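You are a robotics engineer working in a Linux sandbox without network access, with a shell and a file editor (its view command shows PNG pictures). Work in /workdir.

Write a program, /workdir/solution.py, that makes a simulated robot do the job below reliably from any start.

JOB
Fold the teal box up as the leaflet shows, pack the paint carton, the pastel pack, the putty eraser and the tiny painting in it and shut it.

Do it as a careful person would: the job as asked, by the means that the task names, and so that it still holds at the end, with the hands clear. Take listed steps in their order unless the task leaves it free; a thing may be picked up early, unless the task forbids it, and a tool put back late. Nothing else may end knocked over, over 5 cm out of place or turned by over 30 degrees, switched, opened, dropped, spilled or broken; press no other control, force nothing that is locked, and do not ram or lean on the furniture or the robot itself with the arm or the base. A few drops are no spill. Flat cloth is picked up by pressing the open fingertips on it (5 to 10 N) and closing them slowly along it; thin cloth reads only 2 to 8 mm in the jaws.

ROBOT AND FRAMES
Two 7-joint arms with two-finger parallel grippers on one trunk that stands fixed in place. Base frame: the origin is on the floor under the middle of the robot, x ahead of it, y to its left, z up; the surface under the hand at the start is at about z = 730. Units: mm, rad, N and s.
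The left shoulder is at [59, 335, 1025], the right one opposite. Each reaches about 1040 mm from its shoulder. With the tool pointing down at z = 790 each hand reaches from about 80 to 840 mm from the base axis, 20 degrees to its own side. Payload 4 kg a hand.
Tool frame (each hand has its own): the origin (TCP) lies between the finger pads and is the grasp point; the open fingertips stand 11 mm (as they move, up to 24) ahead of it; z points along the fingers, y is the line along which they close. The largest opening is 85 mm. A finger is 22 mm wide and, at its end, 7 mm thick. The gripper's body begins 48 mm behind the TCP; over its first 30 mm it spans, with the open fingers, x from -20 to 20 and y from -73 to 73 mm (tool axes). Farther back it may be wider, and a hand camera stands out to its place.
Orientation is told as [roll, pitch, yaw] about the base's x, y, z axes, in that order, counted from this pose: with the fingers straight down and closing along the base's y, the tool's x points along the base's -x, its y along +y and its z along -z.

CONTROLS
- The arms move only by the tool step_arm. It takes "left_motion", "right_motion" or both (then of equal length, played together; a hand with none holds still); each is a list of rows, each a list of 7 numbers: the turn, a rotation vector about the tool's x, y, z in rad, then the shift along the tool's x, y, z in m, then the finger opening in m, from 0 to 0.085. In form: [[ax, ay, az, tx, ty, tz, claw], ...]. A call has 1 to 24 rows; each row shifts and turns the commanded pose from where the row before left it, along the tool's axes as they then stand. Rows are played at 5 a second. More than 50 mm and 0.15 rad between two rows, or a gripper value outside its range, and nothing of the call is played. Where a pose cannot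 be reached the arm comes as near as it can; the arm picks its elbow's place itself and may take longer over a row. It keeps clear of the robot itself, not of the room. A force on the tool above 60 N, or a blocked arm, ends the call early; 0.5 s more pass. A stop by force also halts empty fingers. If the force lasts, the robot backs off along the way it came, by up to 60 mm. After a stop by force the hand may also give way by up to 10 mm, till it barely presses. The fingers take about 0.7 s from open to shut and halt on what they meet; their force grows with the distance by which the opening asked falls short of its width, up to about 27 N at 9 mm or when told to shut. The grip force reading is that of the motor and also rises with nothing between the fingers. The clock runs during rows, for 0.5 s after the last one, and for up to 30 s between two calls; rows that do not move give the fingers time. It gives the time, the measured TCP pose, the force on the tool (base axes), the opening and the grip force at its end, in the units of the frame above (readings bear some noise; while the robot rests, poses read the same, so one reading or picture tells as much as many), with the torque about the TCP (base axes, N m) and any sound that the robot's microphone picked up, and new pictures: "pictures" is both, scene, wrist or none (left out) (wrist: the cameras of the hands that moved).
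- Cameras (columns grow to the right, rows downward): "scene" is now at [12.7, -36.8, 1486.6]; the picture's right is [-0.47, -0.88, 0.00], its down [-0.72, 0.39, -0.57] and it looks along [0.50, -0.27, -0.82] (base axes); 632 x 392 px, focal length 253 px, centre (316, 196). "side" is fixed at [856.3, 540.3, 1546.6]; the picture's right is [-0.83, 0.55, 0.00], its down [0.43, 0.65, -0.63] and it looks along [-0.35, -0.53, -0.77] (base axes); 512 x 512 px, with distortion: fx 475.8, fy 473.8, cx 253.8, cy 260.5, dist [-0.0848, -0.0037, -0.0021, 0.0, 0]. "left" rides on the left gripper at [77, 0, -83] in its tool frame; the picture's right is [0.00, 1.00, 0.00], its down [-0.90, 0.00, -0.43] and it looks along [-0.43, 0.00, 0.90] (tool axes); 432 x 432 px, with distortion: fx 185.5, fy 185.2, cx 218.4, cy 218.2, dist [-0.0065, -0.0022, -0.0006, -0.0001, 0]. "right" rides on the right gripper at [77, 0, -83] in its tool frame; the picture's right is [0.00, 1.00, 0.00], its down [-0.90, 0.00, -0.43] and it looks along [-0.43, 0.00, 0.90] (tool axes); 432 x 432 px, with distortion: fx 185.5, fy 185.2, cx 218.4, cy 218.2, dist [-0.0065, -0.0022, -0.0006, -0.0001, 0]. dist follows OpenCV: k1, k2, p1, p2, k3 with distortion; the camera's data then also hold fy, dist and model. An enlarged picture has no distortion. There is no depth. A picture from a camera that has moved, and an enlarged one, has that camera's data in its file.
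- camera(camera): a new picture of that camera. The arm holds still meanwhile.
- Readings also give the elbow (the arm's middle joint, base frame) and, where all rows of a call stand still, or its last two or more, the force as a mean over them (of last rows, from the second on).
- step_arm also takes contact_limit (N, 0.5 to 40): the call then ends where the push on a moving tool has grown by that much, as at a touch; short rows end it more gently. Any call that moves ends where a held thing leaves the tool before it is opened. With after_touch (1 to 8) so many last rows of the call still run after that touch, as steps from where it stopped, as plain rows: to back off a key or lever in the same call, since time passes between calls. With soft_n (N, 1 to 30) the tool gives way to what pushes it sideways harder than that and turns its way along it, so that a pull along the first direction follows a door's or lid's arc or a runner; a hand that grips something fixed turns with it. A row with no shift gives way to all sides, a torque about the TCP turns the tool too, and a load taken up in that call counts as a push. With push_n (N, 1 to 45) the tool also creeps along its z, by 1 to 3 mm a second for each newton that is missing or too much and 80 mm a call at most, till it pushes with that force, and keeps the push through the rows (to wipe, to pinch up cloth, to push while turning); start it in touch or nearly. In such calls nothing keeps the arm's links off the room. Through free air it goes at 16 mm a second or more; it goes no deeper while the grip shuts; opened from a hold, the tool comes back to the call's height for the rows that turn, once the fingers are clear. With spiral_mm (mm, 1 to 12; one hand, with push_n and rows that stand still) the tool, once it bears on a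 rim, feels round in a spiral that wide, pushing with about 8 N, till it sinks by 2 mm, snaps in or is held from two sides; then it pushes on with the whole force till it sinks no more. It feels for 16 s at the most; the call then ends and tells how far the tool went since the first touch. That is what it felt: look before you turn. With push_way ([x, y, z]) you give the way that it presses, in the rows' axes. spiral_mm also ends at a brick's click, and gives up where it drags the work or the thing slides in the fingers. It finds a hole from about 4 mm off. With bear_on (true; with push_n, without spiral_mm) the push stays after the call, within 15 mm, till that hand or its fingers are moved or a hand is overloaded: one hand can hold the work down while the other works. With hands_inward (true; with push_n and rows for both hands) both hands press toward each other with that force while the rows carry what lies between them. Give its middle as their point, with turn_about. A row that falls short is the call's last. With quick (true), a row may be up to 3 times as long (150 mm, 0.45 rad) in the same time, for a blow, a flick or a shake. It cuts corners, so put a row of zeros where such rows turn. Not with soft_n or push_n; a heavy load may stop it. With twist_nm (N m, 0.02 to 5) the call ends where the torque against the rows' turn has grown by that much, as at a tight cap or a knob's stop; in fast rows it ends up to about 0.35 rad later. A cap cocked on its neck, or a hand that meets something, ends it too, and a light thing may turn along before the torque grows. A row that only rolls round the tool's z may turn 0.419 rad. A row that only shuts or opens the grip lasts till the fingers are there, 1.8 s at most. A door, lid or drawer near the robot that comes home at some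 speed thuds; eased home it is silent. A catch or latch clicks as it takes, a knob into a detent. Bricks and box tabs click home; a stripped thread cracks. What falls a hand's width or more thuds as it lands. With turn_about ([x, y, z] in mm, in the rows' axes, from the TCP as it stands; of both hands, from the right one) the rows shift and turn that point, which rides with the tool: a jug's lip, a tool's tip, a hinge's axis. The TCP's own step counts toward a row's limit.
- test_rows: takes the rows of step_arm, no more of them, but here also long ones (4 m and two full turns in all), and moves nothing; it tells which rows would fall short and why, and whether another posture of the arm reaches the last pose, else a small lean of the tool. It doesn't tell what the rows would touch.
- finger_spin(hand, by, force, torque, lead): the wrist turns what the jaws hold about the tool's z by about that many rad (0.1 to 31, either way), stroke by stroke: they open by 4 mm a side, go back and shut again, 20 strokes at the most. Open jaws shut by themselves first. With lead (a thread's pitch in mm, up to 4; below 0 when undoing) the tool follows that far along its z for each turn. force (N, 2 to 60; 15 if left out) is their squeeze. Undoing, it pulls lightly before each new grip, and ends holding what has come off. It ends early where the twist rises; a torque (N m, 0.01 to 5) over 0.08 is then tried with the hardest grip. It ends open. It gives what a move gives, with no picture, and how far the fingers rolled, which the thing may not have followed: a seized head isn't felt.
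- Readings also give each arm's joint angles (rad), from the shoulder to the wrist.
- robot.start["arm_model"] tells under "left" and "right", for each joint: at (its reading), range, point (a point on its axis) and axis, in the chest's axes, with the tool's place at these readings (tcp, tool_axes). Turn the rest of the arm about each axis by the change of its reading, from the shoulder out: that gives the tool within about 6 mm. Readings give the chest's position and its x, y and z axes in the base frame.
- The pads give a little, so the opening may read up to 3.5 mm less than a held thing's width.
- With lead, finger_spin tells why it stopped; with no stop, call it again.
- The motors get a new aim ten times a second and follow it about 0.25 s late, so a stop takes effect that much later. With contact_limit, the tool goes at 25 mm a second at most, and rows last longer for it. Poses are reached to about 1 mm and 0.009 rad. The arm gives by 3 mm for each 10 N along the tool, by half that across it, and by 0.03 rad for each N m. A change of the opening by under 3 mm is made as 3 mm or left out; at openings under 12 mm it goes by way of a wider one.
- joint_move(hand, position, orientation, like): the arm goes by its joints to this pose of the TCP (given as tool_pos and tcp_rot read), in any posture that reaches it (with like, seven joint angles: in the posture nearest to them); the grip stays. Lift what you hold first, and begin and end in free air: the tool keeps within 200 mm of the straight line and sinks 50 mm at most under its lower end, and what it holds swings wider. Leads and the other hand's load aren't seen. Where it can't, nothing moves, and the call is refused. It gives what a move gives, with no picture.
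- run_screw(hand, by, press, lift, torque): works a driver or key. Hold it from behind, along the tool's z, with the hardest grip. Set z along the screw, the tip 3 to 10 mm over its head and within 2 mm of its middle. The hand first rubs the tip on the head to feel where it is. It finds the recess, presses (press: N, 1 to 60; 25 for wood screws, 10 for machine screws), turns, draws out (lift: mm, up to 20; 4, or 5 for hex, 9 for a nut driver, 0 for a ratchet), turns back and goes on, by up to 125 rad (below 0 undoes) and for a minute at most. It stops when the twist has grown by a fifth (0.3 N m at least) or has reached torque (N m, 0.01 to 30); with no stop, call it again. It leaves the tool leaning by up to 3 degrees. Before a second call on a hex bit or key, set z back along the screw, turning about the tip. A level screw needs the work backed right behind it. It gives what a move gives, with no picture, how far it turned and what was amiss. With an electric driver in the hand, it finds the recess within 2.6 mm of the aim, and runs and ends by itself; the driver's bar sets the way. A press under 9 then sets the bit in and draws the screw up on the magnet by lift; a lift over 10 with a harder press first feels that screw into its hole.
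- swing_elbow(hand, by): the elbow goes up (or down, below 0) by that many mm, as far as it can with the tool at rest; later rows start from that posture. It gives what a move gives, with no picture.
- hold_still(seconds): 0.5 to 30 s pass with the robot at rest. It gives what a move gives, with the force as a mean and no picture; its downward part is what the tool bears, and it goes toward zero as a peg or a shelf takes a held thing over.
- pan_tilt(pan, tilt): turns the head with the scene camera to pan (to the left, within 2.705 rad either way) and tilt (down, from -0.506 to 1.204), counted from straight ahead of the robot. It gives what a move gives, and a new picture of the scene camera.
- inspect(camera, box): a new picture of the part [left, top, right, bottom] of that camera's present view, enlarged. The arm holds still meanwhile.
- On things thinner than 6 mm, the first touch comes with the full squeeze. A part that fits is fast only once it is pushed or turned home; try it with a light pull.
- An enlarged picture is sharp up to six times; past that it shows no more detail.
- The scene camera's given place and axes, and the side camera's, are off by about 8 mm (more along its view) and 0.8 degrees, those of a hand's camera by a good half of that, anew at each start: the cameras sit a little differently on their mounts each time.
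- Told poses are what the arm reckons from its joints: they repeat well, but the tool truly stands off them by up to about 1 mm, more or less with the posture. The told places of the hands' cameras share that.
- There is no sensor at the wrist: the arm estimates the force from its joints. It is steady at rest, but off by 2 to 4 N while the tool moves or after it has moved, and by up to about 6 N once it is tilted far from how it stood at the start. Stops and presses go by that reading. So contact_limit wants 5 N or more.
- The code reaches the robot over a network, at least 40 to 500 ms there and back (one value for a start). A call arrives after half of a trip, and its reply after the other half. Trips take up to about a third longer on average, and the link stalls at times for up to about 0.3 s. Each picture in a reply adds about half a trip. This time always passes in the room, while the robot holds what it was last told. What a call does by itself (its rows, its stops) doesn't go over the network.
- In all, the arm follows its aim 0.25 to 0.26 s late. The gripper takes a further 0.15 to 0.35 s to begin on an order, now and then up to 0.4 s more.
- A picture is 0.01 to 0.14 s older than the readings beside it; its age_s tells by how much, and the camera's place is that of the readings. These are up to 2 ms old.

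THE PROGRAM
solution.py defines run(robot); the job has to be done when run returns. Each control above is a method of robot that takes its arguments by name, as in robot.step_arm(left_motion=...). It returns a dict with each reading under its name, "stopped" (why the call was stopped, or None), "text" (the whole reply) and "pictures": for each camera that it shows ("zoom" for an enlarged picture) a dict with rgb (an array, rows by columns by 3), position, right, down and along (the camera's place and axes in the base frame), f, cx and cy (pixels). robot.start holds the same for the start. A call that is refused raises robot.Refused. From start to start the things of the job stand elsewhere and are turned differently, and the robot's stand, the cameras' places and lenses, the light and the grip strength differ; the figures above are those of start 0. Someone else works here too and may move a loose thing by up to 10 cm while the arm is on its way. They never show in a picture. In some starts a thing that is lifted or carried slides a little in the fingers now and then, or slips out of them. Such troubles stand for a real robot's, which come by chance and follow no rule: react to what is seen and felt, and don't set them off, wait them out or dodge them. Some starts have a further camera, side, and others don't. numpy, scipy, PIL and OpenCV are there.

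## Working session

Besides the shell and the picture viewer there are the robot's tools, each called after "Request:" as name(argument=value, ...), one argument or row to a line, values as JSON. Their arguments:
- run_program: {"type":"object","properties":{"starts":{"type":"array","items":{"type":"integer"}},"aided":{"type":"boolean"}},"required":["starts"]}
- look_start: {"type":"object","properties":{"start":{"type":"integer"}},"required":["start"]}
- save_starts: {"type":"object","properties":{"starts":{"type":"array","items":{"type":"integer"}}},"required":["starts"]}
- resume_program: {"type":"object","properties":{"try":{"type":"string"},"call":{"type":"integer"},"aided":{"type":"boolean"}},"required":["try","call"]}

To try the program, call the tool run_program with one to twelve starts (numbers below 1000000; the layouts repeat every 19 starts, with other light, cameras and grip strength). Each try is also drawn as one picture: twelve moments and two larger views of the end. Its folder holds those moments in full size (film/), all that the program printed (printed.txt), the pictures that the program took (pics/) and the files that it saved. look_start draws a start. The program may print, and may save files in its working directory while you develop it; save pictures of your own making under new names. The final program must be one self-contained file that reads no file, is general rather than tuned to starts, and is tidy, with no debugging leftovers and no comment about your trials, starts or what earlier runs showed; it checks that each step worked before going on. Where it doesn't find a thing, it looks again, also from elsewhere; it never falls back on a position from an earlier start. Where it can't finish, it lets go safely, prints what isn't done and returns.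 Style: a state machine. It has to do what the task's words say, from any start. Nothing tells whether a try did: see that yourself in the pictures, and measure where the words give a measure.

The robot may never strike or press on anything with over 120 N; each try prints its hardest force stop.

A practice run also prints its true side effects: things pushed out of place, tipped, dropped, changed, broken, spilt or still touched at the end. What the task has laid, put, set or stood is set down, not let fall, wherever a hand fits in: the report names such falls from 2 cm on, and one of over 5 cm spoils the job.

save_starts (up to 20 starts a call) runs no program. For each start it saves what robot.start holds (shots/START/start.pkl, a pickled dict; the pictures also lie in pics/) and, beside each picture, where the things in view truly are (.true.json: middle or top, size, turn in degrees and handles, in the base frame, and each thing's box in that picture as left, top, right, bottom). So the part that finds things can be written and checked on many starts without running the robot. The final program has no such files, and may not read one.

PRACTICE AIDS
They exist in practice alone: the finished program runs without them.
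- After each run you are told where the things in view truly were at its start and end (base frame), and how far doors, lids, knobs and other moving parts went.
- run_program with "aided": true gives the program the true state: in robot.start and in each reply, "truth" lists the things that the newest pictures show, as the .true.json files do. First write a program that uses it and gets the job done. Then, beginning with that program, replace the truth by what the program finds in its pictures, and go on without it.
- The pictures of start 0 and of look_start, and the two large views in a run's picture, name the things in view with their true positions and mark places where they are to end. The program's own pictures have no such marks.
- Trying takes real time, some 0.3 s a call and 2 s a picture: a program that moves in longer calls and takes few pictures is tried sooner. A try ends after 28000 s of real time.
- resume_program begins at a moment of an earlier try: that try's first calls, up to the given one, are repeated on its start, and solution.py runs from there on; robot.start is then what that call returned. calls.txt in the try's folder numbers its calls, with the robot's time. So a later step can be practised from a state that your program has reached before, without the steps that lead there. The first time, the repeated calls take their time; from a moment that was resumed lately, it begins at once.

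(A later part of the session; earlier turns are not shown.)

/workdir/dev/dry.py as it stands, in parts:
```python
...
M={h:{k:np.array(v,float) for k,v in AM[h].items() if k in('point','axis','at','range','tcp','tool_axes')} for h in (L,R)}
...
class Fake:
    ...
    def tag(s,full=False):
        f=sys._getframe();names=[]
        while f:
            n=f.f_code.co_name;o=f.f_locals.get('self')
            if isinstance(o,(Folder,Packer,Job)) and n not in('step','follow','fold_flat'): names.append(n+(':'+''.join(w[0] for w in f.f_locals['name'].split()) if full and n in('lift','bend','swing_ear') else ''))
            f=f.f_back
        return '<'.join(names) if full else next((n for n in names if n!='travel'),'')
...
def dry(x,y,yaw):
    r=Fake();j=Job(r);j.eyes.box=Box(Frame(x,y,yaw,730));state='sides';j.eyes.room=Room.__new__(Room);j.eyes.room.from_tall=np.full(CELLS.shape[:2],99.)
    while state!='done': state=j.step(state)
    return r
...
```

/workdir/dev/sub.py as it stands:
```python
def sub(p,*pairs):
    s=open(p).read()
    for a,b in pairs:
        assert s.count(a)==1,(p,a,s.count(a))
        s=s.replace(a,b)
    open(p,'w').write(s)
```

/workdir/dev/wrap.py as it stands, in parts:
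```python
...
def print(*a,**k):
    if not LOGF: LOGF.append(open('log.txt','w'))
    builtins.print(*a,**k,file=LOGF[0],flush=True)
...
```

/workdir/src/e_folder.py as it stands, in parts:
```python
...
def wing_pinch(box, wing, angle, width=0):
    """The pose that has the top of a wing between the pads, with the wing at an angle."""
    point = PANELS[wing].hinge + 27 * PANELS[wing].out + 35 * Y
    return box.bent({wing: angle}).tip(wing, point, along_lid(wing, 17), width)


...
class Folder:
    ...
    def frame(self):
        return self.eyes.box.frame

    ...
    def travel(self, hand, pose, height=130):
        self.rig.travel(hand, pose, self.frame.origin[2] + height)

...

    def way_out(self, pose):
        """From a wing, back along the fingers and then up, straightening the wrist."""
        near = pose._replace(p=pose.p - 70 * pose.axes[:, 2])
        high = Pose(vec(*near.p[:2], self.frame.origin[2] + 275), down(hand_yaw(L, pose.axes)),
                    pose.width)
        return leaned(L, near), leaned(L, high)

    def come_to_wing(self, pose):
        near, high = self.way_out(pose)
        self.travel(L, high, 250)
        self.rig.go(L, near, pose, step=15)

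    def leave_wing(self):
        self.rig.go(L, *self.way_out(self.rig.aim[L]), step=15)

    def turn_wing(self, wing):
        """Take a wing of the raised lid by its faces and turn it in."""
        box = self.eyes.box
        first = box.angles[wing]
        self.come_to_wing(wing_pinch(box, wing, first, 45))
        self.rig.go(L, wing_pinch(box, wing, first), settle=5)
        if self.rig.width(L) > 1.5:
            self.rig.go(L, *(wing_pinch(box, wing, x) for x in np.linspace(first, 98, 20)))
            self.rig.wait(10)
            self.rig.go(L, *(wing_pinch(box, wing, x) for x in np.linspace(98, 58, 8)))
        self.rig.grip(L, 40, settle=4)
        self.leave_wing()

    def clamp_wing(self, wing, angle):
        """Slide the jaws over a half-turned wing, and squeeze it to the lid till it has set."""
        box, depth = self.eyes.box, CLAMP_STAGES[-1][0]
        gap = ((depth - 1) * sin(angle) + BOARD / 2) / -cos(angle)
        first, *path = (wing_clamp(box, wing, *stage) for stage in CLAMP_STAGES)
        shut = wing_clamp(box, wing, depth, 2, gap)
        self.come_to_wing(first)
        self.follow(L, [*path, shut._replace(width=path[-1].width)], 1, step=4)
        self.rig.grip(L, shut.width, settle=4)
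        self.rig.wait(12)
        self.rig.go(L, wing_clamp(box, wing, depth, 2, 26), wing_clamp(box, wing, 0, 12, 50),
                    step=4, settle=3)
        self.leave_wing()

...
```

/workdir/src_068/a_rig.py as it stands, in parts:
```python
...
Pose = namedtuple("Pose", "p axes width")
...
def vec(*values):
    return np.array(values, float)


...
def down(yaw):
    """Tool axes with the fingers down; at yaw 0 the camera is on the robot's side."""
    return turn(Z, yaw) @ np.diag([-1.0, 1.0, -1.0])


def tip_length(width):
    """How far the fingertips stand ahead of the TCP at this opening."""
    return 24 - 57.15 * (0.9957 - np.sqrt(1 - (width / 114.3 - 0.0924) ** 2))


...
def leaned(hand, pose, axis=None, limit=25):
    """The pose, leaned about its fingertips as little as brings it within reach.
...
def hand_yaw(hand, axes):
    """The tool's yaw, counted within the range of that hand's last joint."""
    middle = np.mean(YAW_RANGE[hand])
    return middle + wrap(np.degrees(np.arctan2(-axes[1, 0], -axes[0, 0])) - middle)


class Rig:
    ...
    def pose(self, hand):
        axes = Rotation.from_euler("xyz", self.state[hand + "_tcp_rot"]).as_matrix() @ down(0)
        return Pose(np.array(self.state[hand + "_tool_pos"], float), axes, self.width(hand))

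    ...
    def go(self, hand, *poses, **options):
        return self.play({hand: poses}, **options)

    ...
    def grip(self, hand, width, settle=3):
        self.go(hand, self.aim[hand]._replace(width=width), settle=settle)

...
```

```bash
cd /workdir; cat src/c_vision.py src/e_packer.py
```

```text
# ---------------------------------------------------------------- seeing

def sample(image, pixels, outside=0.0):
    """The image's values at fractional pixel places."""
    return ndimage.map_coordinates(image, [pixels[..., 1], pixels[..., 0]], order=1, cval=outside)


def ramp(value, low, high):
    return np.clip((value - low) / (high - low), 0, 1)


WOOD_TINT = vec(-0.26, -0.35)
TEAL_TINT = vec(0.62, -0.04)


class View:
    """A picture of a wrist camera, sorted by colour, with the camera's place.

    The camera's colour cast is read anew off the table wherever enough of it shows.
    """

    def __init__(self, picture, tool, mount, cast):
        self.camera = picture
        self.tool_axes = tool.axes
        self.mount = mount
        rgb = picture["rgb"].astype(np.float32)
        rows, columns = np.indices(rgb.shape[:2])
        between_fingers = (np.abs(columns - picture["cx"]) < 0.7 * tool.width) & (rows < 340)
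        self.clear = ((rows < 240) | between_fingers).astype(np.float32)

        # Colour is judged by the ratios green / red and blue / green, which shade leaves alone.
        logs = np.log(cv2.GaussianBlur(rgb, (0, 0), 0.7) + 6)
        tint = np.diff(logs, axis=2)
        woody = ((np.abs(tint - WOOD_TINT) < 0.35).all(axis=2) & (tint.sum(axis=2) < -0.27)
                 & (self.clear > 0))
        if woody.sum() > 3000:
            cast[:] = np.median(tint[woody], axis=0) - WOOD_TINT
        tint -= cast
        green, blue = tint[..., 0], tint[..., 1]
        off_wood = np.linalg.norm((tint - WOOD_TINT) / (0.1, 0.15), axis=2)
        self.wood = ramp(off_wood, 1.7, 1.0) * self.clear
        self.teal = ramp(green, 0.12, 0.32) * ramp(np.abs(blue + 0.03), 0.25, 0.15) * self.clear
        self.hues = {"red": ramp(green - blue, -0.15, -0.35) * ramp(green, -0.15, -0.3),
                     "yellow": ramp(green - blue, 0.25, 0.5) * ramp(green, 0, -0.1),
                     "blue": ramp(blue, 0.1, 0.3),
                     "green": ramp(green, 0.05, 0.15) * ramp(blue, 0.05, 0)}
        off_teal = np.linalg.norm((tint - TEAL_TINT) / (0.2, 0.08), axis=2)
        apart = np.maximum(np.minimum(off_wood, off_teal) - 0.8, 0)
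        apart /= np.maximum(ndimage.maximum_filter(apart, 5), 1)
        self.thing = ndimage.grey_opening(ndimage.grey_closing(apart, 4), 3)
        self.card = rgb[..., 1] - 0.77 * rgb[..., 0]

    def eye(self):
        return self.camera["position"] + self.tool_axes @ self.mount[3:]

    def project(self, points, mount=None):
        """Pixel places of base points. The mount is the camera's true turn and shift."""
        camera, tool = self.camera, self.tool_axes
        mount = self.mount if mount is None else mount
        told = np.array([camera["right"], camera["down"], camera["along"]]).T
        axes = Rotation.from_rotvec(tool @ mount[:3], degrees=True).as_matrix() @ told
        local = (points - camera["position"] - tool @ mount[3:]) @ axes
        depth = np.maximum(local[..., 2], 1)
        x, y = (np.clip(local[..., i] / depth, -2, 2) for i in (0, 1))
        k1, k2, p1, p2, k3 = camera.get("dist", np.zeros(5))
        r2 = x * x + y * y
        gain = 1 + r2 * (k1 + r2 * (k2 + r2 * k3))
        x, y = (x * gain + 2 * p1 * x * y + p2 * (r2 + 2 * x * x),
                y * gain + 2 * p2 * x * y + p1 * (r2 + 2 * y * y))
        return np.stack([camera["cx"] + x * camera["f"],
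                         camera["cy"] + y * camera.get("fy", camera["f"])], axis=-1)

    def at(self, image, points):
        return sample(image, self.project(points))

    def edges_in_sight(self, box, owners):
        """Where the teal of these panels should end in the picture: at the outline or at a cut.

        Returns the points, their pixel places and the way off the panel in the picture.
        """
        eye = self.eye()
        chosen = np.isin(EDGES.owner, owners)
        points, along, outward, owner = (x[chosen] for x in box.face_edges(eye))
        pixels = self.project(points)
        along = self.project(points + along) - pixels
        normals = along[:, ::-1] * (1, -1) / (np.linalg.norm(along, axis=1, keepdims=True) + 1e-9)
        scale = np.sum((self.project(points + outward) - pixels) * normals, axis=1)
        normals *= np.sign(scale)[:, None]
        shares = box.crossings(eye, points)
        shares[owner, np.arange(len(points))] = np.inf
        beyond = points + outward * (3 / np.maximum(np.abs(scale), 0.1))[:, None]
        outline = np.isinf(box.crossings(eye, beyond)).all(axis=0)
        cut = CUT[chosen] & (np.sum(outward * (eye - points), axis=1) > 0.3 * (eye - points)[:, 2])
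        seen = ((outline | cut) & (shares.min(axis=0) > 0.999) & (np.abs(scale) > 0.05)
                & (np.linalg.norm(along, axis=1) > 0.15)
                & (sample(self.clear, pixels + 3 * normals) > 0.99)
                & (sample(self.clear, pixels - 3 * normals) > 0.99))
        return points[seen], pixels[seen], normals[seen]


Matches = namedtuple("Matches", "view points normals found expected")


def match_edges(view, box, reach, owners):
    """Pair the model's edges with the nearest places where teal ends in the picture."""
    points, pixels, normals = view.edges_in_sight(box, owners)
    offsets = np.arange(-reach - 3, reach + 3.01, 0.5)
    lines = pixels[:, None] + offsets[:, None] * normals[:, None]
    fall = -ndimage.gaussian_filter1d(sample(view.card, lines, np.nan), 1.5, axis=1, order=1)
    teal = sample(view.teal, lines)
    fall = np.nan_to_num(fall)[:, 5:-5]
    score = (fall * teal[:, :-10] * (1 - teal[:, 10:] * 0.5))[:, 1:-1]
    best = score.argmax(axis=1) + 1
    row = np.arange(len(best))
    before, peak, after = (fall[row, best + i] for i in (-1, 0, 1))
    fine = np.clip((after - before) / (2 * np.maximum(2 * peak - before - after, 1e-3)), -1, 1)
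    found = pixels + (offsets[best + 5] + 0.5 * fine)[:, None] * normals
    good = score.max(axis=1, initial=0) > 2
    uncovered = sample(np.maximum(view.teal, view.wood), pixels - 2 * normals) > 0.5
    return Matches(view, box.frame.from_base(points[good]), normals[good], found[good],
                   int(np.sum(uncovered | good)))


def misfit(matches, frame, mount=None):
    pixels = matches.view.project(frame.to_base(matches.points), mount)
    return np.sum((pixels - matches.found) * matches.normals, axis=1)


def fit_frame(views, box, mounts=(), unknown=(), reaches=(10, 5, 3)):
    """Shift and turn the box onto its edges; the mounts given are corrected along with it.

    Panels at an unknown angle are left out. Returns the box and the share of
    its edges that the pictures bear out.
    """
    owners = np.setdiff1d(EDGES.owner, family(unknown))
    spread = np.tile([0.5, 0.5, 0.5, 5, 5, 5], len(mounts))
    for reach in reaches:
        matches = [match_edges(view, box, reach, owners) for view in views]

        def residuals(x):
            frame = box.frame.moved(*x[:3])
            trial = {id(mount): x[3 + 6 * i:9 + 6 * i] for i, mount in enumerate(mounts)}
            errors = np.hstack([misfit(m, frame, trial.get(id(m.view.mount))) for m in matches])
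            damped = np.sign(errors) * reach / 5 * np.sqrt(np.log1p((5 * errors / reach) ** 2))
            return np.concatenate([damped, x[:3] / 30, x[3:] / spread / 2])

        x = optimize.least_squares(residuals, np.concatenate([np.zeros(3), *mounts]),
                                   max_nfev=30).x
        box = box.placed(box.frame.moved(*x[:3]))
        for i, mount in enumerate(mounts):
            mount[:] = x[3 + 6 * i:9 + 6 * i]
    agreeing = sum(np.sum(np.abs(misfit(m, box.frame)) < 1.2) for m in matches)
    return box, agreeing / max(40, sum(m.expected for m in matches))


def best_frame(frame, score, rounds):
    """Search ever finer grids of shifts and turns; score(frame, shifts) rates many at once."""
    for distance, step, angle, swing in rounds:
        shifts = np.arange(-distance, distance + step / 2, step)
        shifts = np.stack(np.meshgrid(shifts, shifts, 0), axis=-1).reshape(-1, 1, 3)
        trials = []
        for dyaw in np.arange(-angle, angle + swing / 2, swing):
            scores = score(frame.moved(dyaw=dyaw), shifts)
            trials.append((scores.max(), *shifts[scores.argmax(), 0, :2], dyaw))
        value, *change = max(trials)
        frame = frame.moved(*change)
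    return frame, value


def search_box(views, box, distance, angle):
    """The place within a distance and an angle where the box covers the teal best."""
    on = box.surface()
    around = box.frame.to_base(GRID)
    around = around[np.isinf(box.crossings(views[0].eye(), around)).all(axis=0)]
    points = box.frame.from_base(np.vstack([on, around]))
    weights = np.r_[np.ones(len(on)), -np.ones(len(around))]
    evidence = [cv2.GaussianBlur(view.teal - view.clear / 2, (0, 0), 2) for view in views]

    def score(frame, shifts):
        moved = frame.to_base(points) + shifts
        return sum(view.at(image, moved) for view, image in zip(views, evidence)) @ weights

    return box.placed(best_frame(box.frame, score, [(distance, 20, angle, 10), (18, 6, 9, 3)])[0])


def edge_evidence(view, box, owners):
    """Counts for the edges of these panels that the picture shows, against those it lacks."""
    _, pixels, normals = view.edges_in_sight(box, owners)
    within, beyond = (sample(view.card, pixels + k * normals) for k in (-1.2, 1.2))
    fall = np.clip((within - beyond) / np.maximum(within, 15), 0, 1)
    return np.sum(fall * sample(view.teal, pixels - 2 * normals) - 0.15)


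def measure_crease(view, box, name, low, high, unknown):
    """The angle of a crease, within limits, that the picture shows best."""
    owners = np.setdiff1d(family([name]), family(unknown))

    def evidence(angle):
        return edge_evidence(view, box.bent({name: angle}), owners)

    best = max(np.arange(low, high + 1, 2.0), key=evidence)
    return max(best + np.arange(-1.5, 2, 0.5), key=evidence)


# ---------------------------------------------------------------- the things to pack

# The fingers close along the side grip_side, which leaves them room in the thing's slot.
Thing = namedtuple("Thing", "size hues grip_side slot")
THINGS = {
    "paint carton": Thing((95, 28, 20), ["red"], 1, (-56, 1.5, 90)),
    "pastel pack": Thing((75, 48, 18), ["blue"], 1, (0, -18, 90)),
    "putty eraser": Thing((45, 34, 17), ["yellow"], 0, (0, 44, 0)),
    "tiny painting": Thing((70, 50, 17), ["red", "green"], 0, (56, 1.5, 90)),
}


def rim(size, spacing=6):
    """Points round a rectangle about the origin, and the way outward at each."""
    points, normals = [], []
    for across, along in ((0, 1), (1, 0)):
        count = int(size[along] / spacing)
        for sign in (-1, 1):
            normal = sign * np.eye(3)[across]
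            for part in (np.arange(count) + 0.5) / count - 0.5:
                points.append(normal * size[across] / 2 + np.eye(3)[along] * part * size[along])
                normals.append(normal)
    return np.array(points), np.array(normals)


def fit_thing(view, thing, frame, angle=90):
    """The place near a frame where the thing's outline and colours fit, and how well."""
    points, normals = rim(thing.size)
    top = Z * thing.size[2]
    skin = np.vstack([points + top / 2, points - normals + top, 0.6 * points[::2] + top,
                      0.2 * points[::4] + top])
    pixel = np.linalg.norm(view.eye() - frame.origin) / view.camera["f"]

    def outline_fit(frame, shifts, gap=2.2 * pixel):
        # The outline runs along the foot of the sides in sight and the top of the others.
        hidden = np.sum(normals * (frame.from_base(view.eye()) - points), axis=1) < 0
        outline = points + hidden[:, None] * top
        within, beyond = (view.project(frame.to_base(outline + k * normals) + shifts)
                          for k in (-gap, gap))
        return np.mean((sample(view.thing, within) - sample(view.thing, beyond))
                       * sample(view.clear, beyond), axis=1)

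    def whole_fit(frame, shifts, gap=max(4, 3 * pixel)):
        value = outline_fit(frame, shifts, gap)
        pixels = view.project(frame.to_base(skin) + shifts)
        for hue, image in view.hues.items():
            share = sample(image, pixels).mean(axis=1)
            if hue in thing.hues:
                value *= ramp(share, 0, 0.08)
            elif hue != "green":
                value *= ramp(share, 0.3, 0.05)
        return value

    frame, _ = best_frame(frame, whole_fit, [(35, 5, angle, 9)])
    frame, _ = best_frame(frame, outline_fit, [(7.5, 1.5, 8, 2), (1, 0.5, 2, 0.5)])
    return frame, whole_fit(frame, np.zeros((1, 1, 3)), 3 * pixel)[0]


def find_thing(view, thing, cells):
    """The best place for the thing among the cells of a grid, and how well it fits there."""
    top = cells + Z * thing.size[2]
    likely = np.prod([ndimage.gaussian_filter(view.at(view.hues[hue] * view.clear, top), 3)
                      for hue in thing.hues], axis=0)
    peaks = (likely == ndimage.maximum_filter(likely, 9)) & (likely > 0.05 ** len(thing.hues))
    seeds = cells[peaks][np.argsort(-likely[peaks])[:4]]
    fits = [fit_thing(view, thing, Frame(x, y, 0, z)) for x, y, z in seeds]
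    return max(fits, key=lambda fit: fit[1], default=(None, 0))



# ---------------------------------------------------------------- handling the things

OVER_THINGS = 35
OVER_WALLS = 68
OVER_ALL = 280


class Packer:
    """The moves of the right hand that take a thing up and set it down."""

    def __init__(self, rig, eyes):
        self.rig = rig
        self.eyes = eyes
        self.name = None
        self.side = None
        self.held = None

    @property
    def width(self):
        return THINGS[self.name].size[self.side]

    def hover(self, name, grasp):
        """Look at a thing from just above it."""
        frame = self.eyes.things[name]
        pose = frame.tip(grasp.point + 100 * Z, grasp.axes, 85)
        far = np.linalg.norm((pose.p - self.rig.aim[R].p)[:2]) > 150
        self.rig.travel(R, leaned(R, pose), frame.origin[2] + far * OVER_ALL)
        return self.eyes.view(R)

    def take(self, name, grasp):
        """Close the fingers on a thing. False if they did not get it."""
        rig, frame = self.rig, self.eyes.things[name]
        self.name, self.side = name, grasp.side
        pose = leaned(R, frame.tip(grasp.point + 6 * Z, grasp.axes, self.width), limit=8)
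        rig.travel(R, Pose(pose.p + 55 * Z, pose.axes, min(85, self.width + 16)),
                   frame.origin[2] + 100)
        if rig.shift(R, -55 * Z, settle=1, contact_limit=8):
            rig.shift(R, 3 * Z)
        rig.grip(R, self.width - 18, settle=4)
        if not -11 < rig.width(R) - self.width < 4:
            self.leave()
            return False
        aim = rig.aim[R]
        self.held = Pose(frame.from_base(aim.p), frame.axes.T @ aim.axes, aim.width)
        rig.carrying = True
        return True

    def carry(self, place):
        """Bring the thing over a place before the box: low, unless it has walls to clear."""
        _, v, z = self.eyes.box.frame.from_base(self.carried().origin)
        height = OVER_THINGS if v < -140 else OVER_WALLS
        self.rig.shift(R, (height - z) * Z, step=15)
        goal = self.over(place, height)
        self.rig.go(R, *self.eyes.room.route(R, self.rig.aim[R], goal), goal, settle=2)

    def leave(self):
        self.rig.carrying = False
        self.rig.grip(R, min(85, self.width + 10), settle=4)
        self.rig.shift(R, 90 * Z, step=15)

    def carried(self):
        """Where the thing in the hand is."""
        pose = self.rig.pose(R)
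        axes = pose.axes @ self.held.axes.T
        x, y, z = pose.p - axes @ self.held.p
        return Frame(x, y, np.degrees(np.arctan2(axes[1, 0], axes[0, 0])), z)

    def under_hand(self):
        """Where the thing would lie had it dropped straight down."""
        frame = self.carried()
        return Frame(*frame.origin[:2], frame.yaw, self.eyes.box.frame.origin[2])

    def over(self, place, height):
        """The pose that holds the thing above a place, whichever way round suits the wrist."""
        poses = [Pose(frame.to_base(self.held.p + height * Z), frame.axes @ self.held.axes,
                      self.held.width) for frame in (place, place.moved(dyaw=180))]
        return min(poses, key=lambda pose: abs(hand_yaw(R, pose.axes) - 135))

    def check_grip(self):
        """See how far the thing lies off the middle of the fingers, and allow for it."""
        expected = self.carried()
        seen, fit = fit_thing(self.eyes.view(R), THINGS[self.name], expected, 0)
        offset = expected.from_base(seen.origin)
        if fit > 0.25 and abs(offset[self.side]) < 7:
            self.held = self.held._replace(p=self.held.p - offset * np.eye(3)[1 - self.side])

    def set_down(self, place):
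        """Lower the thing until it bears. False, and still holding it, if it is caught high."""
        rig = self.rig
        if not rig.go(R, self.over(place, 30), step=5, settle=0, contact_limit=8):
            lowest = self.over(place, 0)
            tips = lowest.p[2] + lowest.axes[2, 2] * tip_length(self.width)
            rig.go(R, self.over(place, place.origin[2] + BOARD - tips), step=3, contact_limit=6)
        if self.carried().origin[2] - place.origin[2] > 17:
            rig.go(R, self.over(place, OVER_WALLS), step=15)
            return False
        self.eyes.things[self.name] = place
        self.leave()
        return True
```

```bash
cd /workdir; cat src/d_room.py; cat dev/wrap.py; cat dev/sub.py
```

```text
# ---------------------------------------------------------------- the room on the table

CELL = 5
CELLS = np.stack(np.meshgrid(np.arange(100.0, 1000, CELL), np.arange(-720, 680, CELL), 0,
                             indexing="ij"), axis=-1)[:, :, 0]
BLANK = np.vstack([EDGES.points[CUT][::3], GRID[on_blank(GRID)][::2]])
BLANK_MIDDLE = vec(0, 70, 0)
BULGES = [vec(x, y, 0) for x in range(-120, 121, 20) for y in range(-120, 121, 20)]

# How a hand leans while it presses the box down.
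FROM_FRONT = turn(X, 25) @ down(90)
FROM_BACK = turn(X, -35) @ down(90)
FROM_CORNER = turn(X + Y, -25) @ down(45)

# Where the fingertips and the hands pass while they fold, in the box frame.
FINGER_ROOM = np.array([*((u, v, 0) for u in (-175, 175) for v in range(-130, 240, 20)),
                        *((u, v, 0) for u in range(-20, 70, 20) for v in (-215, 360))])
HAND_ROOM = np.array([*((u, v, 0) for u in (-200, 200) for v in range(-120, 60, 20)),
                      *((u, v, 0) for u in (-185, 185) for v in range(170, 260, 20)),
                      *((u, v, 0) for u in range(-90, 140, 20) for v in (-270, 420))])

# Pairs of points on opposite edges of the blank, each with its way outward.
EDGE_PAIRS = [((vec(0, 322.3, 0), Y), (vec(0, -182.3, 0), -Y)),
              *(((vec(149.5, v, 0), X), (vec(-149.5, v, 0), -X)) for v in (60, -60)),
              ((vec(136.9, 220, 0), X), (vec(-136.9, 220, 0), -X))]
Contact = namedtuple("Contact", "point out axes")

# The middles and sizes of the walls of the open box; the last one takes in the lid.
WALLS = [(-101.5, 0, 3, 163), (101.5, 0, 3, 163), (0, -78, 203, 10), (0, 177, 203, 200)]
Grasp = namedtuple("Grasp", "side point axes")


def distance_from(frame, size, points):
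    """How far points lie outside the footprint of a thing."""
    return np.max(np.abs(frame.from_base(points)[..., :2]) - np.array(size[:2]) / 2, axis=-1)


def contact_pose(hand, frame, contact, gap, height):
    """The pose that holds the shut fingertips at a gap from an edge of the blank."""
    axes = frame.axes.T @ leaned(hand, frame.tip(contact.point, contact.axes)).axes
    return frame.tip(contact.point + contact.out * (lead(axes, -contact.out) + gap)
                     + Z * (lead(axes, -Z) + height), axes)


class Room:
    """How far each place on the table is from what stands in the way."""

    def __init__(self, views, box, things):
        cells = CELLS + Z * box.frame.origin[2]
        bare = np.max([view.at(view.wood, cells) for view in views], axis=0) > 0.6
        blank = on_blank(box.frame.from_base(cells.reshape(-1, 3))).reshape(bare.shape)
        free = ndimage.binary_closing(ndimage.binary_opening(bare, iterations=2) | blank,
                                      iterations=2)
        self.edge = CELLS[int(np.median(free.argmax(axis=0)[free.any(axis=0)])), 0, 0]
        free |= (CELLS[..., 0] > 150) & (CELLS[..., 0] < self.edge + 20)
        low = np.zeros_like(free)
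        for name, frame in things.items():
            low |= distance_from(frame, THINGS[name].size, cells) < 25
        tall = ndimage.binary_opening(~free & ~low, iterations=2)
        self.from_any, self.from_tall = (
            CELL * (ndimage.distance_transform_edt(~x) - ndimage.distance_transform_edt(x))
            for x in (~free, tall))

    @staticmethod
    def crowding(distances, points, wanted):
        """By how much the nearest of the points lacks the wanted distance."""
        cells = (points - CELLS[0, 0])[..., 1::-1] / CELL
        return max(0, wanted - sample(distances, cells).min())

    def hand_crowding(self, pose, wanted):
        return self.crowding(self.from_tall, pose.p + HAND_OUTLINE @ pose.axes.T, wanted)

    def work_place(self, height):
        """The place for the blank with the most room for folding, within both arms' reach."""
        def cost(frame):
            x, y, _ = frame.origin
            near_wing = frame.tip((-150, 205, 0), down(0))
            extremes = [(L, leaned(L, near_wing, frame.axes[:, 0])),
                        (L, frame.tip((175, 0, 0), down(90))),
                        (L, frame.tip((-35, -25, 110), FROM_CORNER)),
                        (R, frame.tip((131, -100, 0), down(90))),
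                        (R, frame.tip((35, 215, 0), turn(X, 40) @ down(90)))]
            return (self.crowding(self.from_any, frame.to_base(np.vstack([BLANK, FINGER_ROOM])), 15)
                    + self.crowding(self.from_tall, frame.to_base(HAND_ROOM), 15)
                    + 3 * max(0, -min(reach_margin(*extreme) for extreme in extremes))
                    + 0.1 * max(0, -reach_margin(L, near_wing))
                    + 2 * max(0, self.edge + 115 - x) + 0.05 * max(0, self.edge + 170 - x)
                    + 0.03 * np.hypot(x - 475, y - 70) + 0.3 * abs(frame.yaw))

        return min((Frame(x, y, yaw, height) for x in range(370, 600, 10)
                    for y in range(-20, 200, 10) for yaw in (-10, 0, 10)), key=cost)

    def way(self, start, goal):
        """Frames from one place of the blank to another, curving round what is in the way."""
        first, last = start.to_base(BLANK_MIDDLE), goal.to_base(BLANK_MIDDLE)

        def frames(bulge):
            for part in np.linspace(0, 1, 17):
                yaw = start.yaw + part * wrap(goal.yaw - start.yaw)
                middle = first + part * (last - first) + 4 * part * (1 - part) * bulge
                x, y, z = middle - turn(Z, yaw) @ BLANK_MIDDLE
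                yield Frame(x, y, yaw, z)

        def cost(bulge):
            return np.linalg.norm(bulge) / 5 + sum(
                self.crowding(self.from_any, frame.to_base(BLANK), 20)
                + max(0, self.edge + 70 - frame.to_base(BLANK_MIDDLE)[0])
                for frame in frames(bulge))

        return list(frames(min(BULGES, key=cost)))

    def route(self, hand, start, goal):
        """Poses between two others that take a hand round what stands tall."""
        yaws = [hand_yaw(hand, pose.axes) for pose in (start, goal)]

        def poses(bulge):
            for part in np.linspace(0, 1, 9)[1:-1]:
                yield Pose(start.p + part * (goal.p - start.p) + 4 * part * (1 - part) * bulge,
                           down(np.interp(part, [0, 1], yaws)), goal.width)

        def cost(bulge):
            return np.linalg.norm(bulge) / 5 + sum(self.hand_crowding(x, 15) for x in poses(bulge))

        return [leaned(hand, pose) for pose in poses(min(BULGES, key=cost))]

    def troubles(self, hand, contact, frames):
        """For each frame, by how much a hand at this contact lacks room or reach."""
        low, high = YAW_RANGE[hand]
        first = hand_yaw(hand, frames[0].axes @ contact.axes)
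        for frame in frames:
            pose = contact_pose(hand, frame, contact, 10, 0)
            yaw = first + frame.yaw - frames[0].yaw
            yield max(self.crowding(self.from_any, pose.p[None], 16), self.hand_crowding(pose, 0),
                      -10 * reach_margin(hand, pose), 10 * (low - yaw), 10 * (yaw - high))

    def best_hold(self, frames):
        """The contacts of both hands that take the blank farthest, and the frames they serve."""
        holds = []
        for pair in EDGE_PAIRS:
            for left, right in (pair, pair[::-1]):
                trouble = [max(0, 10 * (60 - (frame.axes @ (left[0] - right[0]))[1]))
                           for frame in frames]
                contacts = {}
                for hand, edge in ((L, left), (R, right)):
                    options = [Contact(*edge, down(yaw)) for yaw in (90, 180, 0, 270)]
                    troubles = [list(self.troubles(hand, x, frames)) for x in options]
                    best = np.argmin(np.sum(troubles, axis=1))
                    contacts[hand], trouble = options[best], np.maximum(trouble, troubles[best])
                holds.append((contacts, np.maximum.accumulate(trouble)))
        for tolerance in (1, 10, 25):
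            contacts, trouble = max(holds, key=lambda hold: np.sum(hold[1] < tolerance))
            if trouble[4] < tolerance:
                return contacts, frames[:np.sum(trouble < tolerance)]
        raise GiveUp("there is no room to take hold of the blank")

    def best_grasp(self, name, things, box):
        """The way to take a thing that leaves the fingers most room among the others."""
        thing, frame = THINGS[name], things[name]
        obstacles = [(other, THINGS[key].size) for key, other in things.items() if key != name]
        obstacles += [(box.frame.within(u, v, 0), size) for u, v, *size in WALLS]

        def cost(grasp):
            width = thing.size[grasp.side]
            pose = frame.tip(grasp.point, grasp.axes, width)
            fingers = pose.p + np.array([(x, sign * (width / 2 + y), 0) for x in (-11, 0, 11)
                                         for y in (8, 14, 20) for sign in (-1, 1)]) @ pose.axes.T
            gap = min(distance_from(*obstacle, fingers).min() for obstacle in obstacles)
            yaw = hand_yaw(R, pose.axes)
            return (3 * max(0, 5 - gap) + self.hand_crowding(pose, 15)
                    + 0.2 * np.linalg.norm(grasp.point) + 10 * max(0, abs(yaw - 180) - 155)
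                    + 0.02 * abs(yaw - 135) + 25 * (grasp.side != thing.grip_side))

        return min((Grasp(side, offset * np.eye(3)[1 - side], down(90 - 90 * side + flip))
                    for side in (0, 1) for flip in (0, 180) for offset in range(-24, 25, 6)
                    if thing.size[side] <= 75 and abs(offset) <= thing.size[1 - side] / 2 - 15),
                   key=cost)


# ================= DEV WRAPPER
import pickle, base64, traceback, zlib, builtins
LOGF=[]
def print(*a,**k):
    if not LOGF: LOGF.append(open('log.txt','w'))
    builtins.print(*a,**k,file=LOGF[0],flush=True)
np.set_printoptions(precision=1, suppress=True, linewidth=200)
PIV={'back wall':(0,81.5),'front wall':(0,-81.6),'right side':(101.5,0),'left side':(-101.5,0)}
TN={'lid flap':'flap','left lid wing':'left wing','right lid wing':'right wing'}
AB=lambda n:{'lid':'LID','flap':'FL'}.get(n) or ''.join(w[0] for w in n.split()).upper()+('g' if 'wing' in n else '')
class D: truth={};ang={};frame=None;log=[];old={};rob=None;ncall=0;things={}
def absorb(r):
    th={x['name']:x for x in r.get('truth',[])};D.truth=th
    for n,x in th.items():
        if 'now' in x: D.ang[TN.get(n[9:],n[9:])]=x['now']
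        if n in THINGS: D.things[n]=x
    D.frame=None
    if 'teal box' in th:
        b=th['teal box'];P=[b['centre'][:2]];M=[(0,0)]
        for n,m in PIV.items():
            if 'teal box '+n in th: P.append(th['teal box '+n]['pivot'][:2]);M.append(m)
        P=np.array(P);M=np.array(M,float);yaw=b['yaw']
        if len(P)>2:
            p=P-P.mean(0);m=M-M.mean(0);yaw=np.degrees(np.arctan2((m[:,0]*p[:,1]-m[:,1]*p[:,0]).sum(),(m*p).sum()))
        D.frame=Frame(*(P.mean(0)-turn(Z,yaw)[:2,:2]@M.mean(0)),yaw,730)
def changes():
    s=' '.join(f'{AB(n)}={a:.0f}' for n,a in D.ang.items() if abs(a-D.old.get(n,0))>1.5)
    D.old.update({n:a for n,a in D.ang.items() if abs(a-D.old.get(n,0))>1.5});return s
class Spy:
    def __init__(s,r): s._r=r;s.start=r.start;s.Refused=r.Refused
    def __getattr__(s,n):
        f=getattr(s._r,n)
        def g(**k):
            D.ncall+=1
            try: r=f(**k)
            except s.Refused as e: print('\n   REFUSED',D.ncall,n,str(e)[:200]);raise
            if 'truth' in r and r.get('pictures'): absorb(r)
            if r.get('stopped') and 'as much as' not in r['stopped'] and ('left the tool' not in r['stopped'] or D.state in('pick','put')): print('\n   STOP',D.ncall,r['stopped'][:150])
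            for l in r['text'].split('\n'):
                if l and n not in('camera','inspect') and not l.startswith(('time','left_','right_','chest','head','left joints','right joints','stopped','stops so')): print('\n   NOTE',D.ncall,l[:200])
            return r
        return g
_view=Eyes.view;_track=Eyes.track;_measure=Eyes.measure;_spot=Eyes.spot
def view(s,hand):
    v=_view(s,hand)
    D.log.append(dict(call=D.ncall,hand=hand,cam={k:(x if k!='rgb' else cv2.imencode('.png',x)[1]) for k,x in v.camera.items()},tool=tuple(s.rig.pose(hand)),mount=v.mount.copy(),est=(*s.box.frame.origin,s.box.frame.yaw),angles=dict(s.box.angles),true=None if D.frame is None else (*D.frame.origin,D.frame.yaw),tang=dict(D.ang),things=dict(D.things),state=D.state))
    return v
def err(f):
    return 'no truth' if D.frame is None else f'err {D.frame.from_base(f.origin)[:2]} {wrap(f.yaw-D.frame.yaw):.1f}'
def track(s,v,unknown=()):
    D.log[-1]['unknown']=dict(unknown)
    f0=s.box.frame;ok=_track(s,v,unknown);f=s.box.frame
    print(f'\n  #{D.ncall} {"" if ok>0.5 else "FAIL "}sh {max(fit_frame([v],s.box,unknown=x,reaches=(3,))[1] for x in ((),unknown)):.2f} mv {f0.from_base(f.origin)[:2]} {err(f)} | {changes()} |',end='')
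    return ok
def measure(s,v,name,*a,**k):
    _measure(s,v,name,*a,**k);fresh='teal box '+{b:a for a,b in TN.items()}.get(name,name) in D.truth
    print(f' {AB(name)} {s.box.angles[name]:.0f}/{D.ang.get(name,0):.0f}{"" if fresh else "?"}',end='')
_fit=fit_thing;_find=find_thing
def terr(name,f):
    t=D.things.get(name)
    return '' if f is None or t is None else f"e{f.from_base([*t['centre'][:2],0])[:2]} {wrap(f.yaw-t['yaw'],180):.0f}{'' if name in D.truth else '?'}"
def find_thing(*a):
    D.quiet=True;r=_find(*a);D.quiet=False;D.q=max(D.q,r[1]);return r
def fit_thing(v,th,f0,*a):
    f,q=_fit(v,th,f0,*a)
    if not D.quiet: n=[k for k in THINGS if THINGS[k] is th][0];print(f' [{n[:6]} q{q:.2f} off{f0.from_base(f.origin)[:2]} {terr(n,f)}]',end='')
    return f,q
D.quiet=False
def spot(s,views,name,least):
    D.q=0;ok=_spot(s,views,name,least)
    if ok or least<0.6: print(f' <{name[:6]} q{D.q:.2f} {terr(name,s.things[name]) if ok else "MISS"}>',end='')
    return ok
Eyes.view=view;Eyes.track=track;Eyes.measure=measure;Eyes.spot=spot
def show(rig,fr,tag):
    print(f'\n  {tag:>11} #{D.ncall}',*(f"{h[0]} {fr.from_base(rig.fingertips(h))} F{rig.force(h)@fr.axes} w{rig.width(h):.0f} el{rig.state[h+'_elbow'][1]:.0f} |" for h in(L,R)),end=' ')
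def traced(name):
    f=getattr(Folder,name)
    def g(s,*a,**k):
        r=f(s,*a,**k);show(s.rig,s.frame,name)
        if PEEK and name in PEEK: D.rob.camera(camera='scene');print(changes(),'' if D.frame is None else s.frame.from_base(D.frame.origin)[:2],end='')
        return r
    setattr(Folder,name,g)
_lift=Folder.lift
def lift(s,hand,name,axes,angle):
    play=s.rig.play;out=PANELS[name].out;h=PANELS[name].hinge;log=[]
    def spy(*a,**k):
        r=play(*a,**k);t=s.frame.from_base(s.rig.fingertips(hand));F=s.rig.force(hand)@s.frame.axes
        log.append(f'({(t-h)@out-span(name)-lead(axes,-out):.1f},{t[2]:.1f} F{F@out:.0f},{F[2]:.0f})');return r
    s.rig.play=spy
    try: _lift(s,hand,name,axes,angle)
    finally: del s.rig.play
    if LIFTLOG: print('\n   lift',*log[1:-1],end='')
Folder.lift=lift;LIFTLOG=True
def tracep(name):
    f=getattr(Packer,name)
    def g(s,*a,**k):
        print(f' ({name} z{s.rig.fingertips(R)[2]-730:.1f} w{s.rig.width(R):.1f} g{s.rig.state["right_gripper_force"]:.0f})',end='');return f(s,*a,**k)
    setattr(Packer,name,g)
tracep('leave');tracep('check_grip')
def snapshot(job):
    e=job.eyes;f=lambda fr:(*fr.origin[:2],fr.yaw,fr.origin[2])
    return zlib.compress(pickle.dumps(dict(job={k:v for k,v in vars(job).items() if k not in('rig','eyes','folder','packer')},mounts=e.mounts,frame=f(e.box.frame),angles=e.box.angles,things={n:f(x) for n,x in e.things.items()},room=None if e.room is None else {k:(v.astype(np.int16) if isinstance(v,np.ndarray) else v) for k,v in vars(e.room).items()},w={h:job.rig.aim[h].width for h in(L,R)},ang=D.ang,ncall=D.ncall,state=D.state)))
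def restore(job,blob):
    d=pickle.loads(zlib.decompress(base64.b64decode(blob)));e=job.eyes;vars(job).update(d['job']);e.mounts=d['mounts'];e.box=Box(Frame(*d['frame']),d['angles']);e.things={n:Frame(*x) for n,x in d['things'].items()}
    if d['room']: e.room=Room.__new__(Room);vars(e.room).update({k:(v.astype(float) if isinstance(v,np.ndarray) else v) for k,v in d['room'].items()})
    for h in(L,R): job.rig.aim[h]=job.rig.aim[h]._replace(width=d['w'][h])
    D.ang=d['ang'];D.ncall=d['ncall'];return d['state']
def run(robot):
    D.rob=robot=Spy(robot);absorb(robot.start)
    for n in TRACE: traced(n)
    job=Job(robot);D.state='survey'
    if RESUME: D.state=restore(job,RESUME)
    try:
        while D.state not in('done',STOP_AT):
            open(f'snap_{D.ncall:04d}_{D.state}.bin','wb').write(snapshot(job))
            print(f'\n== {D.state} #{D.ncall} t{job.rig.state["time"]:.0f}',end='')
            if job.visits[D.state]>MAXV: break
            D.state=job.step(D.state)
        open(f'snap_{D.ncall:04d}_{D.state}.bin','wb').write(snapshot(job))
    except GiveUp as e: print('\nGIVEUP',e);job.hands_off()
    except Exception: print('\n'+'\n'.join(l for l in traceback.format_exc().split('\n') if '^^' not in l)[-700:])
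    print('\nEND',D.state,f'#{D.ncall} t{job.rig.state["time"]:.0f}',' '.join(f'{AB(n)}={a:.0f}' for n,a in D.ang.items()))
    pickle.dump(D.log,open('views.pkl','wb'))
    t=open('log.txt').read();builtins.print(t[t.rindex('\nEND')+1:].strip(),'|',' '.join(f'{k}{v}' for k,v in job.visits.items()),'| stops',t.count('STOP '),'err' if 'File "' in t else '',*re.findall('GIVEUP.*',t))
AID_FRAME=AID_ANGLE=True;RESUME=None;STOP_AT=None;MAXV=14
TRACE='come_to_wing push_along pinch raise_front roll_front seat_front press_front raise_back push_back set_back roll_lid tuck_flap press_lid'.split()
PEEK='roll_front seat_front press_front raise_back push_back set_back roll_lid tuck_flap'.split()
def sub(p,*pairs):
    s=open(p).read()
    for a,b in pairs:
        assert s.count(a)==1,(p,a,s.count(a))
        s=s.replace(a,b)
    open(p,'w').write(s)
```

```bash
cd /workdir; python3 - <<'E'
exec(open('dev/sub.py').read())
sub('src/e_folder.py',
('''    def way_out(self, pose):
        """From a wing, back along the fingers and then up, straightening the wrist."""
        near = pose._replace(p=pose.p - 70 * pose.axes[:, 2])
        high = Pose(vec(*near.p[:2], self.frame.origin[2] + 275), down(hand_yaw(L, pose.axes)),
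                    pose.width)
        return leaned(L, near), leaned(L, high)

    def come_to_wing(self, pose):
        near, high = self.way_out(pose)
        self.travel(L, high, 250)
        self.rig.go(L, near, pose, step=15)

    def leave_wing(self):
        self.rig.go(L, *self.way_out(self.rig.aim[L]), step=15)
''','''    def way_out(self, wing, pose):
        """Back along the fingers and then up; over the far wing the wrist has to straighten."""
        near = leaned(L, pose._replace(p=pose.p - 70 * pose.axes[:, 2]))
        axes = down(hand_yaw(L, pose.axes)) if wing == "right wing" else near.axes
        height = self.frame.origin[2] + 250 - axes[2, 2] * tip_length(pose.width)
        return near, leaned(L, Pose(vec(*near.p[:2], height), axes, pose.width))

    def come_to_wing(self, wing, pose):
        near, high = self.way_out(wing, pose)
        self.travel(L, high, 250)
        self.rig.go(L, near, pose, step=15)

    def leave_wing(self, wing):
        self.rig.go(L, *self.way_out(wing, self.rig.aim[L]), step=15)
'''),
('self.come_to_wing(wing_pinch(box, wing, first, 45))','self.come_to_wing(wing, wing_pinch(box, wing, first, 45))'),
('''        self.rig.grip(L, 40, settle=4)
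        self.leave_wing()''','''        self.rig.grip(L, 40, settle=4)
        self.leave_wing(wing)'''),
('self.come_to_wing(first)','self.come_to_wing(wing, first)'),
('''                    step=4, settle=3)
        self.leave_wing()''','''                    step=4, settle=3)
        self.leave_wing(wing)'''))
E
for b in 46 42 36; do echo BW $b; BW=$b python3 dev/dry.py "[(450,60,0),(363,24,0),(406,-19,0),(413,138,-11),(496,131,0),(560,90,0),(570,90,0),(470,70,10)]" 330; done
```

```text
BW 46
(450, 60, 0) el-240 L travel<look<wings j17 11; L travel<look<wings j137 27; L travel<come_to_wing<clamp_wing<wings j137 43; L travel<come_to_wing<clamp_wing<wings j17 143; L come_to_wing<clamp_wing<wings j17 150; L come_to_wing<clamp_wing<wings j137 145; L clamp_wing<wings j137 143; L leave_wing<clamp_wing<wings j137 132
(363, 24, 0) el-273 
(406, -19, 0) el-278 
(413, 138, -11) el-236 
(496, 131, 0) el-227 
(560, 90, 0) el-224 
(570, 90, 0) el-224 L come_to_wing<turn_wing<wings j46 7; L turn_wing<wings j46 8
(470, 70, 10) el-232 R put j4 2; R leave<set_down<put j4 4
BW 42
(450, 60, 0) el-240 
(363, 24, 0) el-273 
(406, -19, 0) el-278 
(413, 138, -11) el-236 
(496, 131, 0) el-227 
(560, 90, 0) el-224 
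(570, 90, 0) el-224 L come_to_wing<turn_wing<wings j46 8; L turn_wing<wings j46 9
(470, 70, 10) el-232 R put j4 2; R leave<set_down<put j4 4
BW 36
(450, 60, 0) el-240 
(363, 24, 0) el-273 
(406, -19, 0) el-278 
(413, 138, -11) el-236 
(496, 131, 0) el-227 
(560, 90, 0) el-224 L come_to_wing<turn_wing<wings j4 3; L turn_wing<wings j4 4
(570, 90, 0) el-224 L come_to_wing<turn_wing<wings j46 12; L turn_wing<wings j46 13; L turn_wing<wings j6 14
(470, 70, 10) el-232 R put j4 2; R leave<set_down<put j4 4
```

```bash
cd /workdir; cat > dev/dry2.py <<'E'
import sys
src=open('/workdir/dev/dry.py').read().split("if __name__")[0]
exec(src)
old=Fake.step_arm
def sa(s,**k):
    r=old(s,**k)
    t=s.tag(True)
    if 'wings' in t and 'left_motion' in k: print(f'{t:45s}',s.c[L][0].round(0),s.c[L][1][:,2].round(2),round(hand_yaw(L,s.c[L][1])),s.q[L].round(2),s.P[L][3].round(0))
    return r
Fake.step_arm=sa
print(M[L]['range'].T)
dry(*eval(sys.argv[1]))
E
BW=46 python3 dev/dry2.py "(450,60,0)" | cut -c1-200
```

```text
[[-3.05 -2.2  -3.05  0.03 -3.05 -2.04 -3.05]
 [ 3.05  2.2   3.05  2.53  3.05  2.04  3.05]]
travel<look<hold<wings                        [ 507.  310. 1050.] [ 0. -0. -1.] 0 [-0.46  0.44 -0.79  1.41  0.31  1.42  2.82] [ 214.  415. 1407.]
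travel<look<hold<wings                        [ 507.  310. 1050.] [ 0. -0. -1.] 0 [-0.46  0.44 -0.79  1.41  0.31  1.42  2.82] [ 214.  415. 1407.]
travel<come_to_wing<turn_wing<wings           [ 597.  368. 1004.] [ 0. -0. -1.] 164 [-0.11  0.58 -0.07  1.19  0.04  1.37  0.32] [ 289.  362. 1376.]
travel<come_to_wing<turn_wing<wings           [ 601.  371. 1002.] [ 0. -0. -1.] 172 [-0.1   0.59 -0.05  1.18  0.03  1.37  0.21] [ 293.  359. 1374.]
come_to_wing<turn_wing<wings                  [581. 338. 881.] [-0.29 -0.46 -0.84] 172 [-0.31  0.96 -0.16  1.04 -0.28  1.56  0.34] [ 386.  441. 1267.]
turn_wing<wings                               [581. 340. 883.] [-0.29 -0.46 -0.84] 172 [-0.31  0.96 -0.15  1.03 -0.28  1.57  0.33] [ 386.  441. 1266.]
turn_wing<wings                               [542. 310. 899.] [ 0.04 -0.21 -0.98] 82 [-0.44  0.61 -0.54  1.64  0.11  0.92  1.63] [ 273.  438. 1371.]
turn_wing<wings                               [565. 314. 897.] [-0.15 -0.25 -0.96] 121 [-0.29  0.76 -0.34  1.32 -0.01  1.26  1.08] [ 333.  418. 1332.]
turn_wing<wings                               [565. 314. 897.] [-0.15 -0.25 -0.96] 121 [-0.29  0.76 -0.34  1.32 -0.01  1.26  1.08] [ 333.  418. 1332.]
leave_wing<turn_wing<wings                    [ 576.  332. 1002.] [-0. -0. -1.] 121 [-0.16  0.55 -0.27  1.28  0.15  1.33  0.93] [ 273.  371. 1385.]
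travel<look<wings                             [ 507.  310. 1050.] [ 0. -0. -1.] 0 [-0.48  0.45 -0.81  1.41  0.33  1.42  2.81] [ 215.  418. 1406.]
travel<come_to_wing<clamp_wing<wings          [ 594.  365. 1004.] [ 0. -0. -1.] 171 [-0.11  0.57 -0.07  1.2   0.04  1.36  0.19] [ 286.  359. 1378.]
travel<come_to_wing<clamp_wing<wings          [ 598.  367. 1002.] [ 0. -0. -1.] 179 [-0.09  0.58 -0.04  1.19  0.02  1.37  0.08] [ 290.  357. 1376.]
come_to_wing<clamp_wing<wings                 [594. 333. 879.] [-0.05 -0.48 -0.87] 179 [-0.38  0.82 -0.21  1.31 -0.35  1.21  0.4 ] [ 343.  450. 1312.]
clamp_wing<wings                              [545. 331. 877.] [-0.34 -0.46 -0.82] 170 [-0.32  0.92 -0.18  1.16 -0.26  1.53  0.34] [ 375.  441. 1280.]
clamp_wing<wings                              [545. 331. 877.] [-0.34 -0.46 -0.82] 170 [-0.32  0.92 -0.18  1.16 -0.26  1.53  0.34] [ 375.  441. 1280.]
clamp_wing<wings                              [545. 331. 877.] [-0.34 -0.46 -0.82] 170 [-0.32  0.92 -0.18  1.16 -0.26  1.53  0.34] [ 375.  441. 1280.]
clamp_wing<wings                              [562. 317. 880.] [-0.25 -0.47 -0.85] 173 [-0.32  0.88 -0.19  1.22 -0.29  1.42  0.33] [ 365.  437. 1294.]
leave_wing<clamp_wing<wings                   [580. 349. 998.] [ 0.  0. -1.] 173 [-0.08  0.54 -0.06  1.28  0.03  1.32  0.14] [ 275.  352. 1386.]
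travel<look<wings                             [ 510.  312. 1048.] [ 0.  0. -1.] 7 [-0.45  0.45 -0.77  1.41  0.31  1.41  2.7 ] [ 217.  414. 1406.]
travel<look<wings                             [ 507.  310. 1050.] [ 0.  0. -1.] 0 [-0.47  0.45 -0.8   1.41  0.32  1.42  2.81] [ 215.  417. 1406.]
travel<come_to_wing<turn_wing<wings           [299. 371. 998.] [ 0.29 -0.46 -0.84] 8 [-2.06  0.79 -1.93  2.22  0.26  0.97  3.05] [ -90.  585. 1324.]
come_to_wing<turn_wing<wings                  [319. 338. 881.] [ 0.29 -0.46 -0.84] 8 [-1.68  0.79 -1.44  2.47  0.51  0.45  2.96] [  17.  620. 1327.]
turn_wing<wings                               [319. 340. 883.] [ 0.29 -0.46 -0.84] 8 [-1.69  0.79 -1.45  2.46  0.5   0.46  2.97] [  14.  620. 1326.]
turn_wing<wings                               [358. 310. 899.] [-0.04 -0.21 -0.98] 98 [-0.78  0.35 -0.79  2.14  0.04  0.8   1.43] [ 153.  432. 1422.]
turn_wing<wings                               [335. 314. 897.] [ 0.15 -0.25 -0.96] 59 [-1.25  0.29 -1.16  2.36 -0.01  0.54  2.22] [  86.  440. 1430.]
turn_wing<wings                               [335. 314. 897.] [ 0.15 -0.25 -0.96] 59 [-1.25  0.29 -1.16  2.36 -0.01  0.54  2.22] [  86.  440. 1430.]
leave_wing<turn_wing<wings                    [ 324.  332. 1001.] [ 0.15 -0.25 -0.96] 59 [-2.2   0.24 -2.02  2.14 -0.07  0.99  2.3 ] [  -7.  398. 1435.]
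travel<look<wings                             [ 507.  310. 1050.] [ 0. -0. -1.] 0 [-3.05 -0.34 -3.05  1.43  0.01  1.37  3.05] [ 198.  300. 1421.]
travel<come_to_wing<clamp_wing<wings          [302. 367. 999.] [ 0.05 -0.48 -0.87] 1 [-3.05  0.23 -2.92  2.16 -0.13  1.12  3.05] [ -37.  320. 1434.]
come_to_wing<clamp_wing<wings                 [306. 333. 879.] [ 0.05 -0.48 -0.87] 1 [-3.05 -0.03 -3.05  2.41 -0.15  0.63  3.05] [  69.  311. 1445.]
clamp_wing<wings                              [355. 331. 877.] [ 0.34 -0.46 -0.82] 10 [-3.05  0.01 -3.05  2.51 -0.2   0.28  3.05] [  56.  312. 1445.]
clamp_wing<wings                              [355. 331. 877.] [ 0.34 -0.46 -0.82] 10 [-3.05  0.01 -3.05  2.51 -0.2   0.28  3.05] [  56.  312. 1445.]
clamp_wing<wings                              [355. 331. 877.] [ 0.34 -0.46 -0.82] 10 [-3.05  0.01 -3.05  2.51 -0.2   0.28  3.05] [  56.  312. 1445.]
clamp_wing<wings                              [338. 317. 880.] [ 0.25 -0.47 -0.85] 7 [-3.05  0.02 -3.05  2.47 -0.21  0.42  3.05] [  52.  313. 1445.]
leave_wing<clamp_wing<wings                   [320. 349. 995.] [ 0.25 -0.47 -0.85] 7 [-1.92  0.71 -1.85  2.2   0.22  0.93  3.04] [ -46.  580. 1347.]
travel<look<wings                             [ 507.  310. 1050.] [ 0.  0. -1.] 0 [-0.6   0.55 -1.1   1.41  0.49  1.48  2.66] [ 232.  459. 1386.]
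travel<park<wings                             [ 450.  560. 1000.] [ 0.  0. -1.] 45 [-1.1   0.53 -0.9   1.51  0.43  1.31  2.51] [ 149.  520. 1389.]
```

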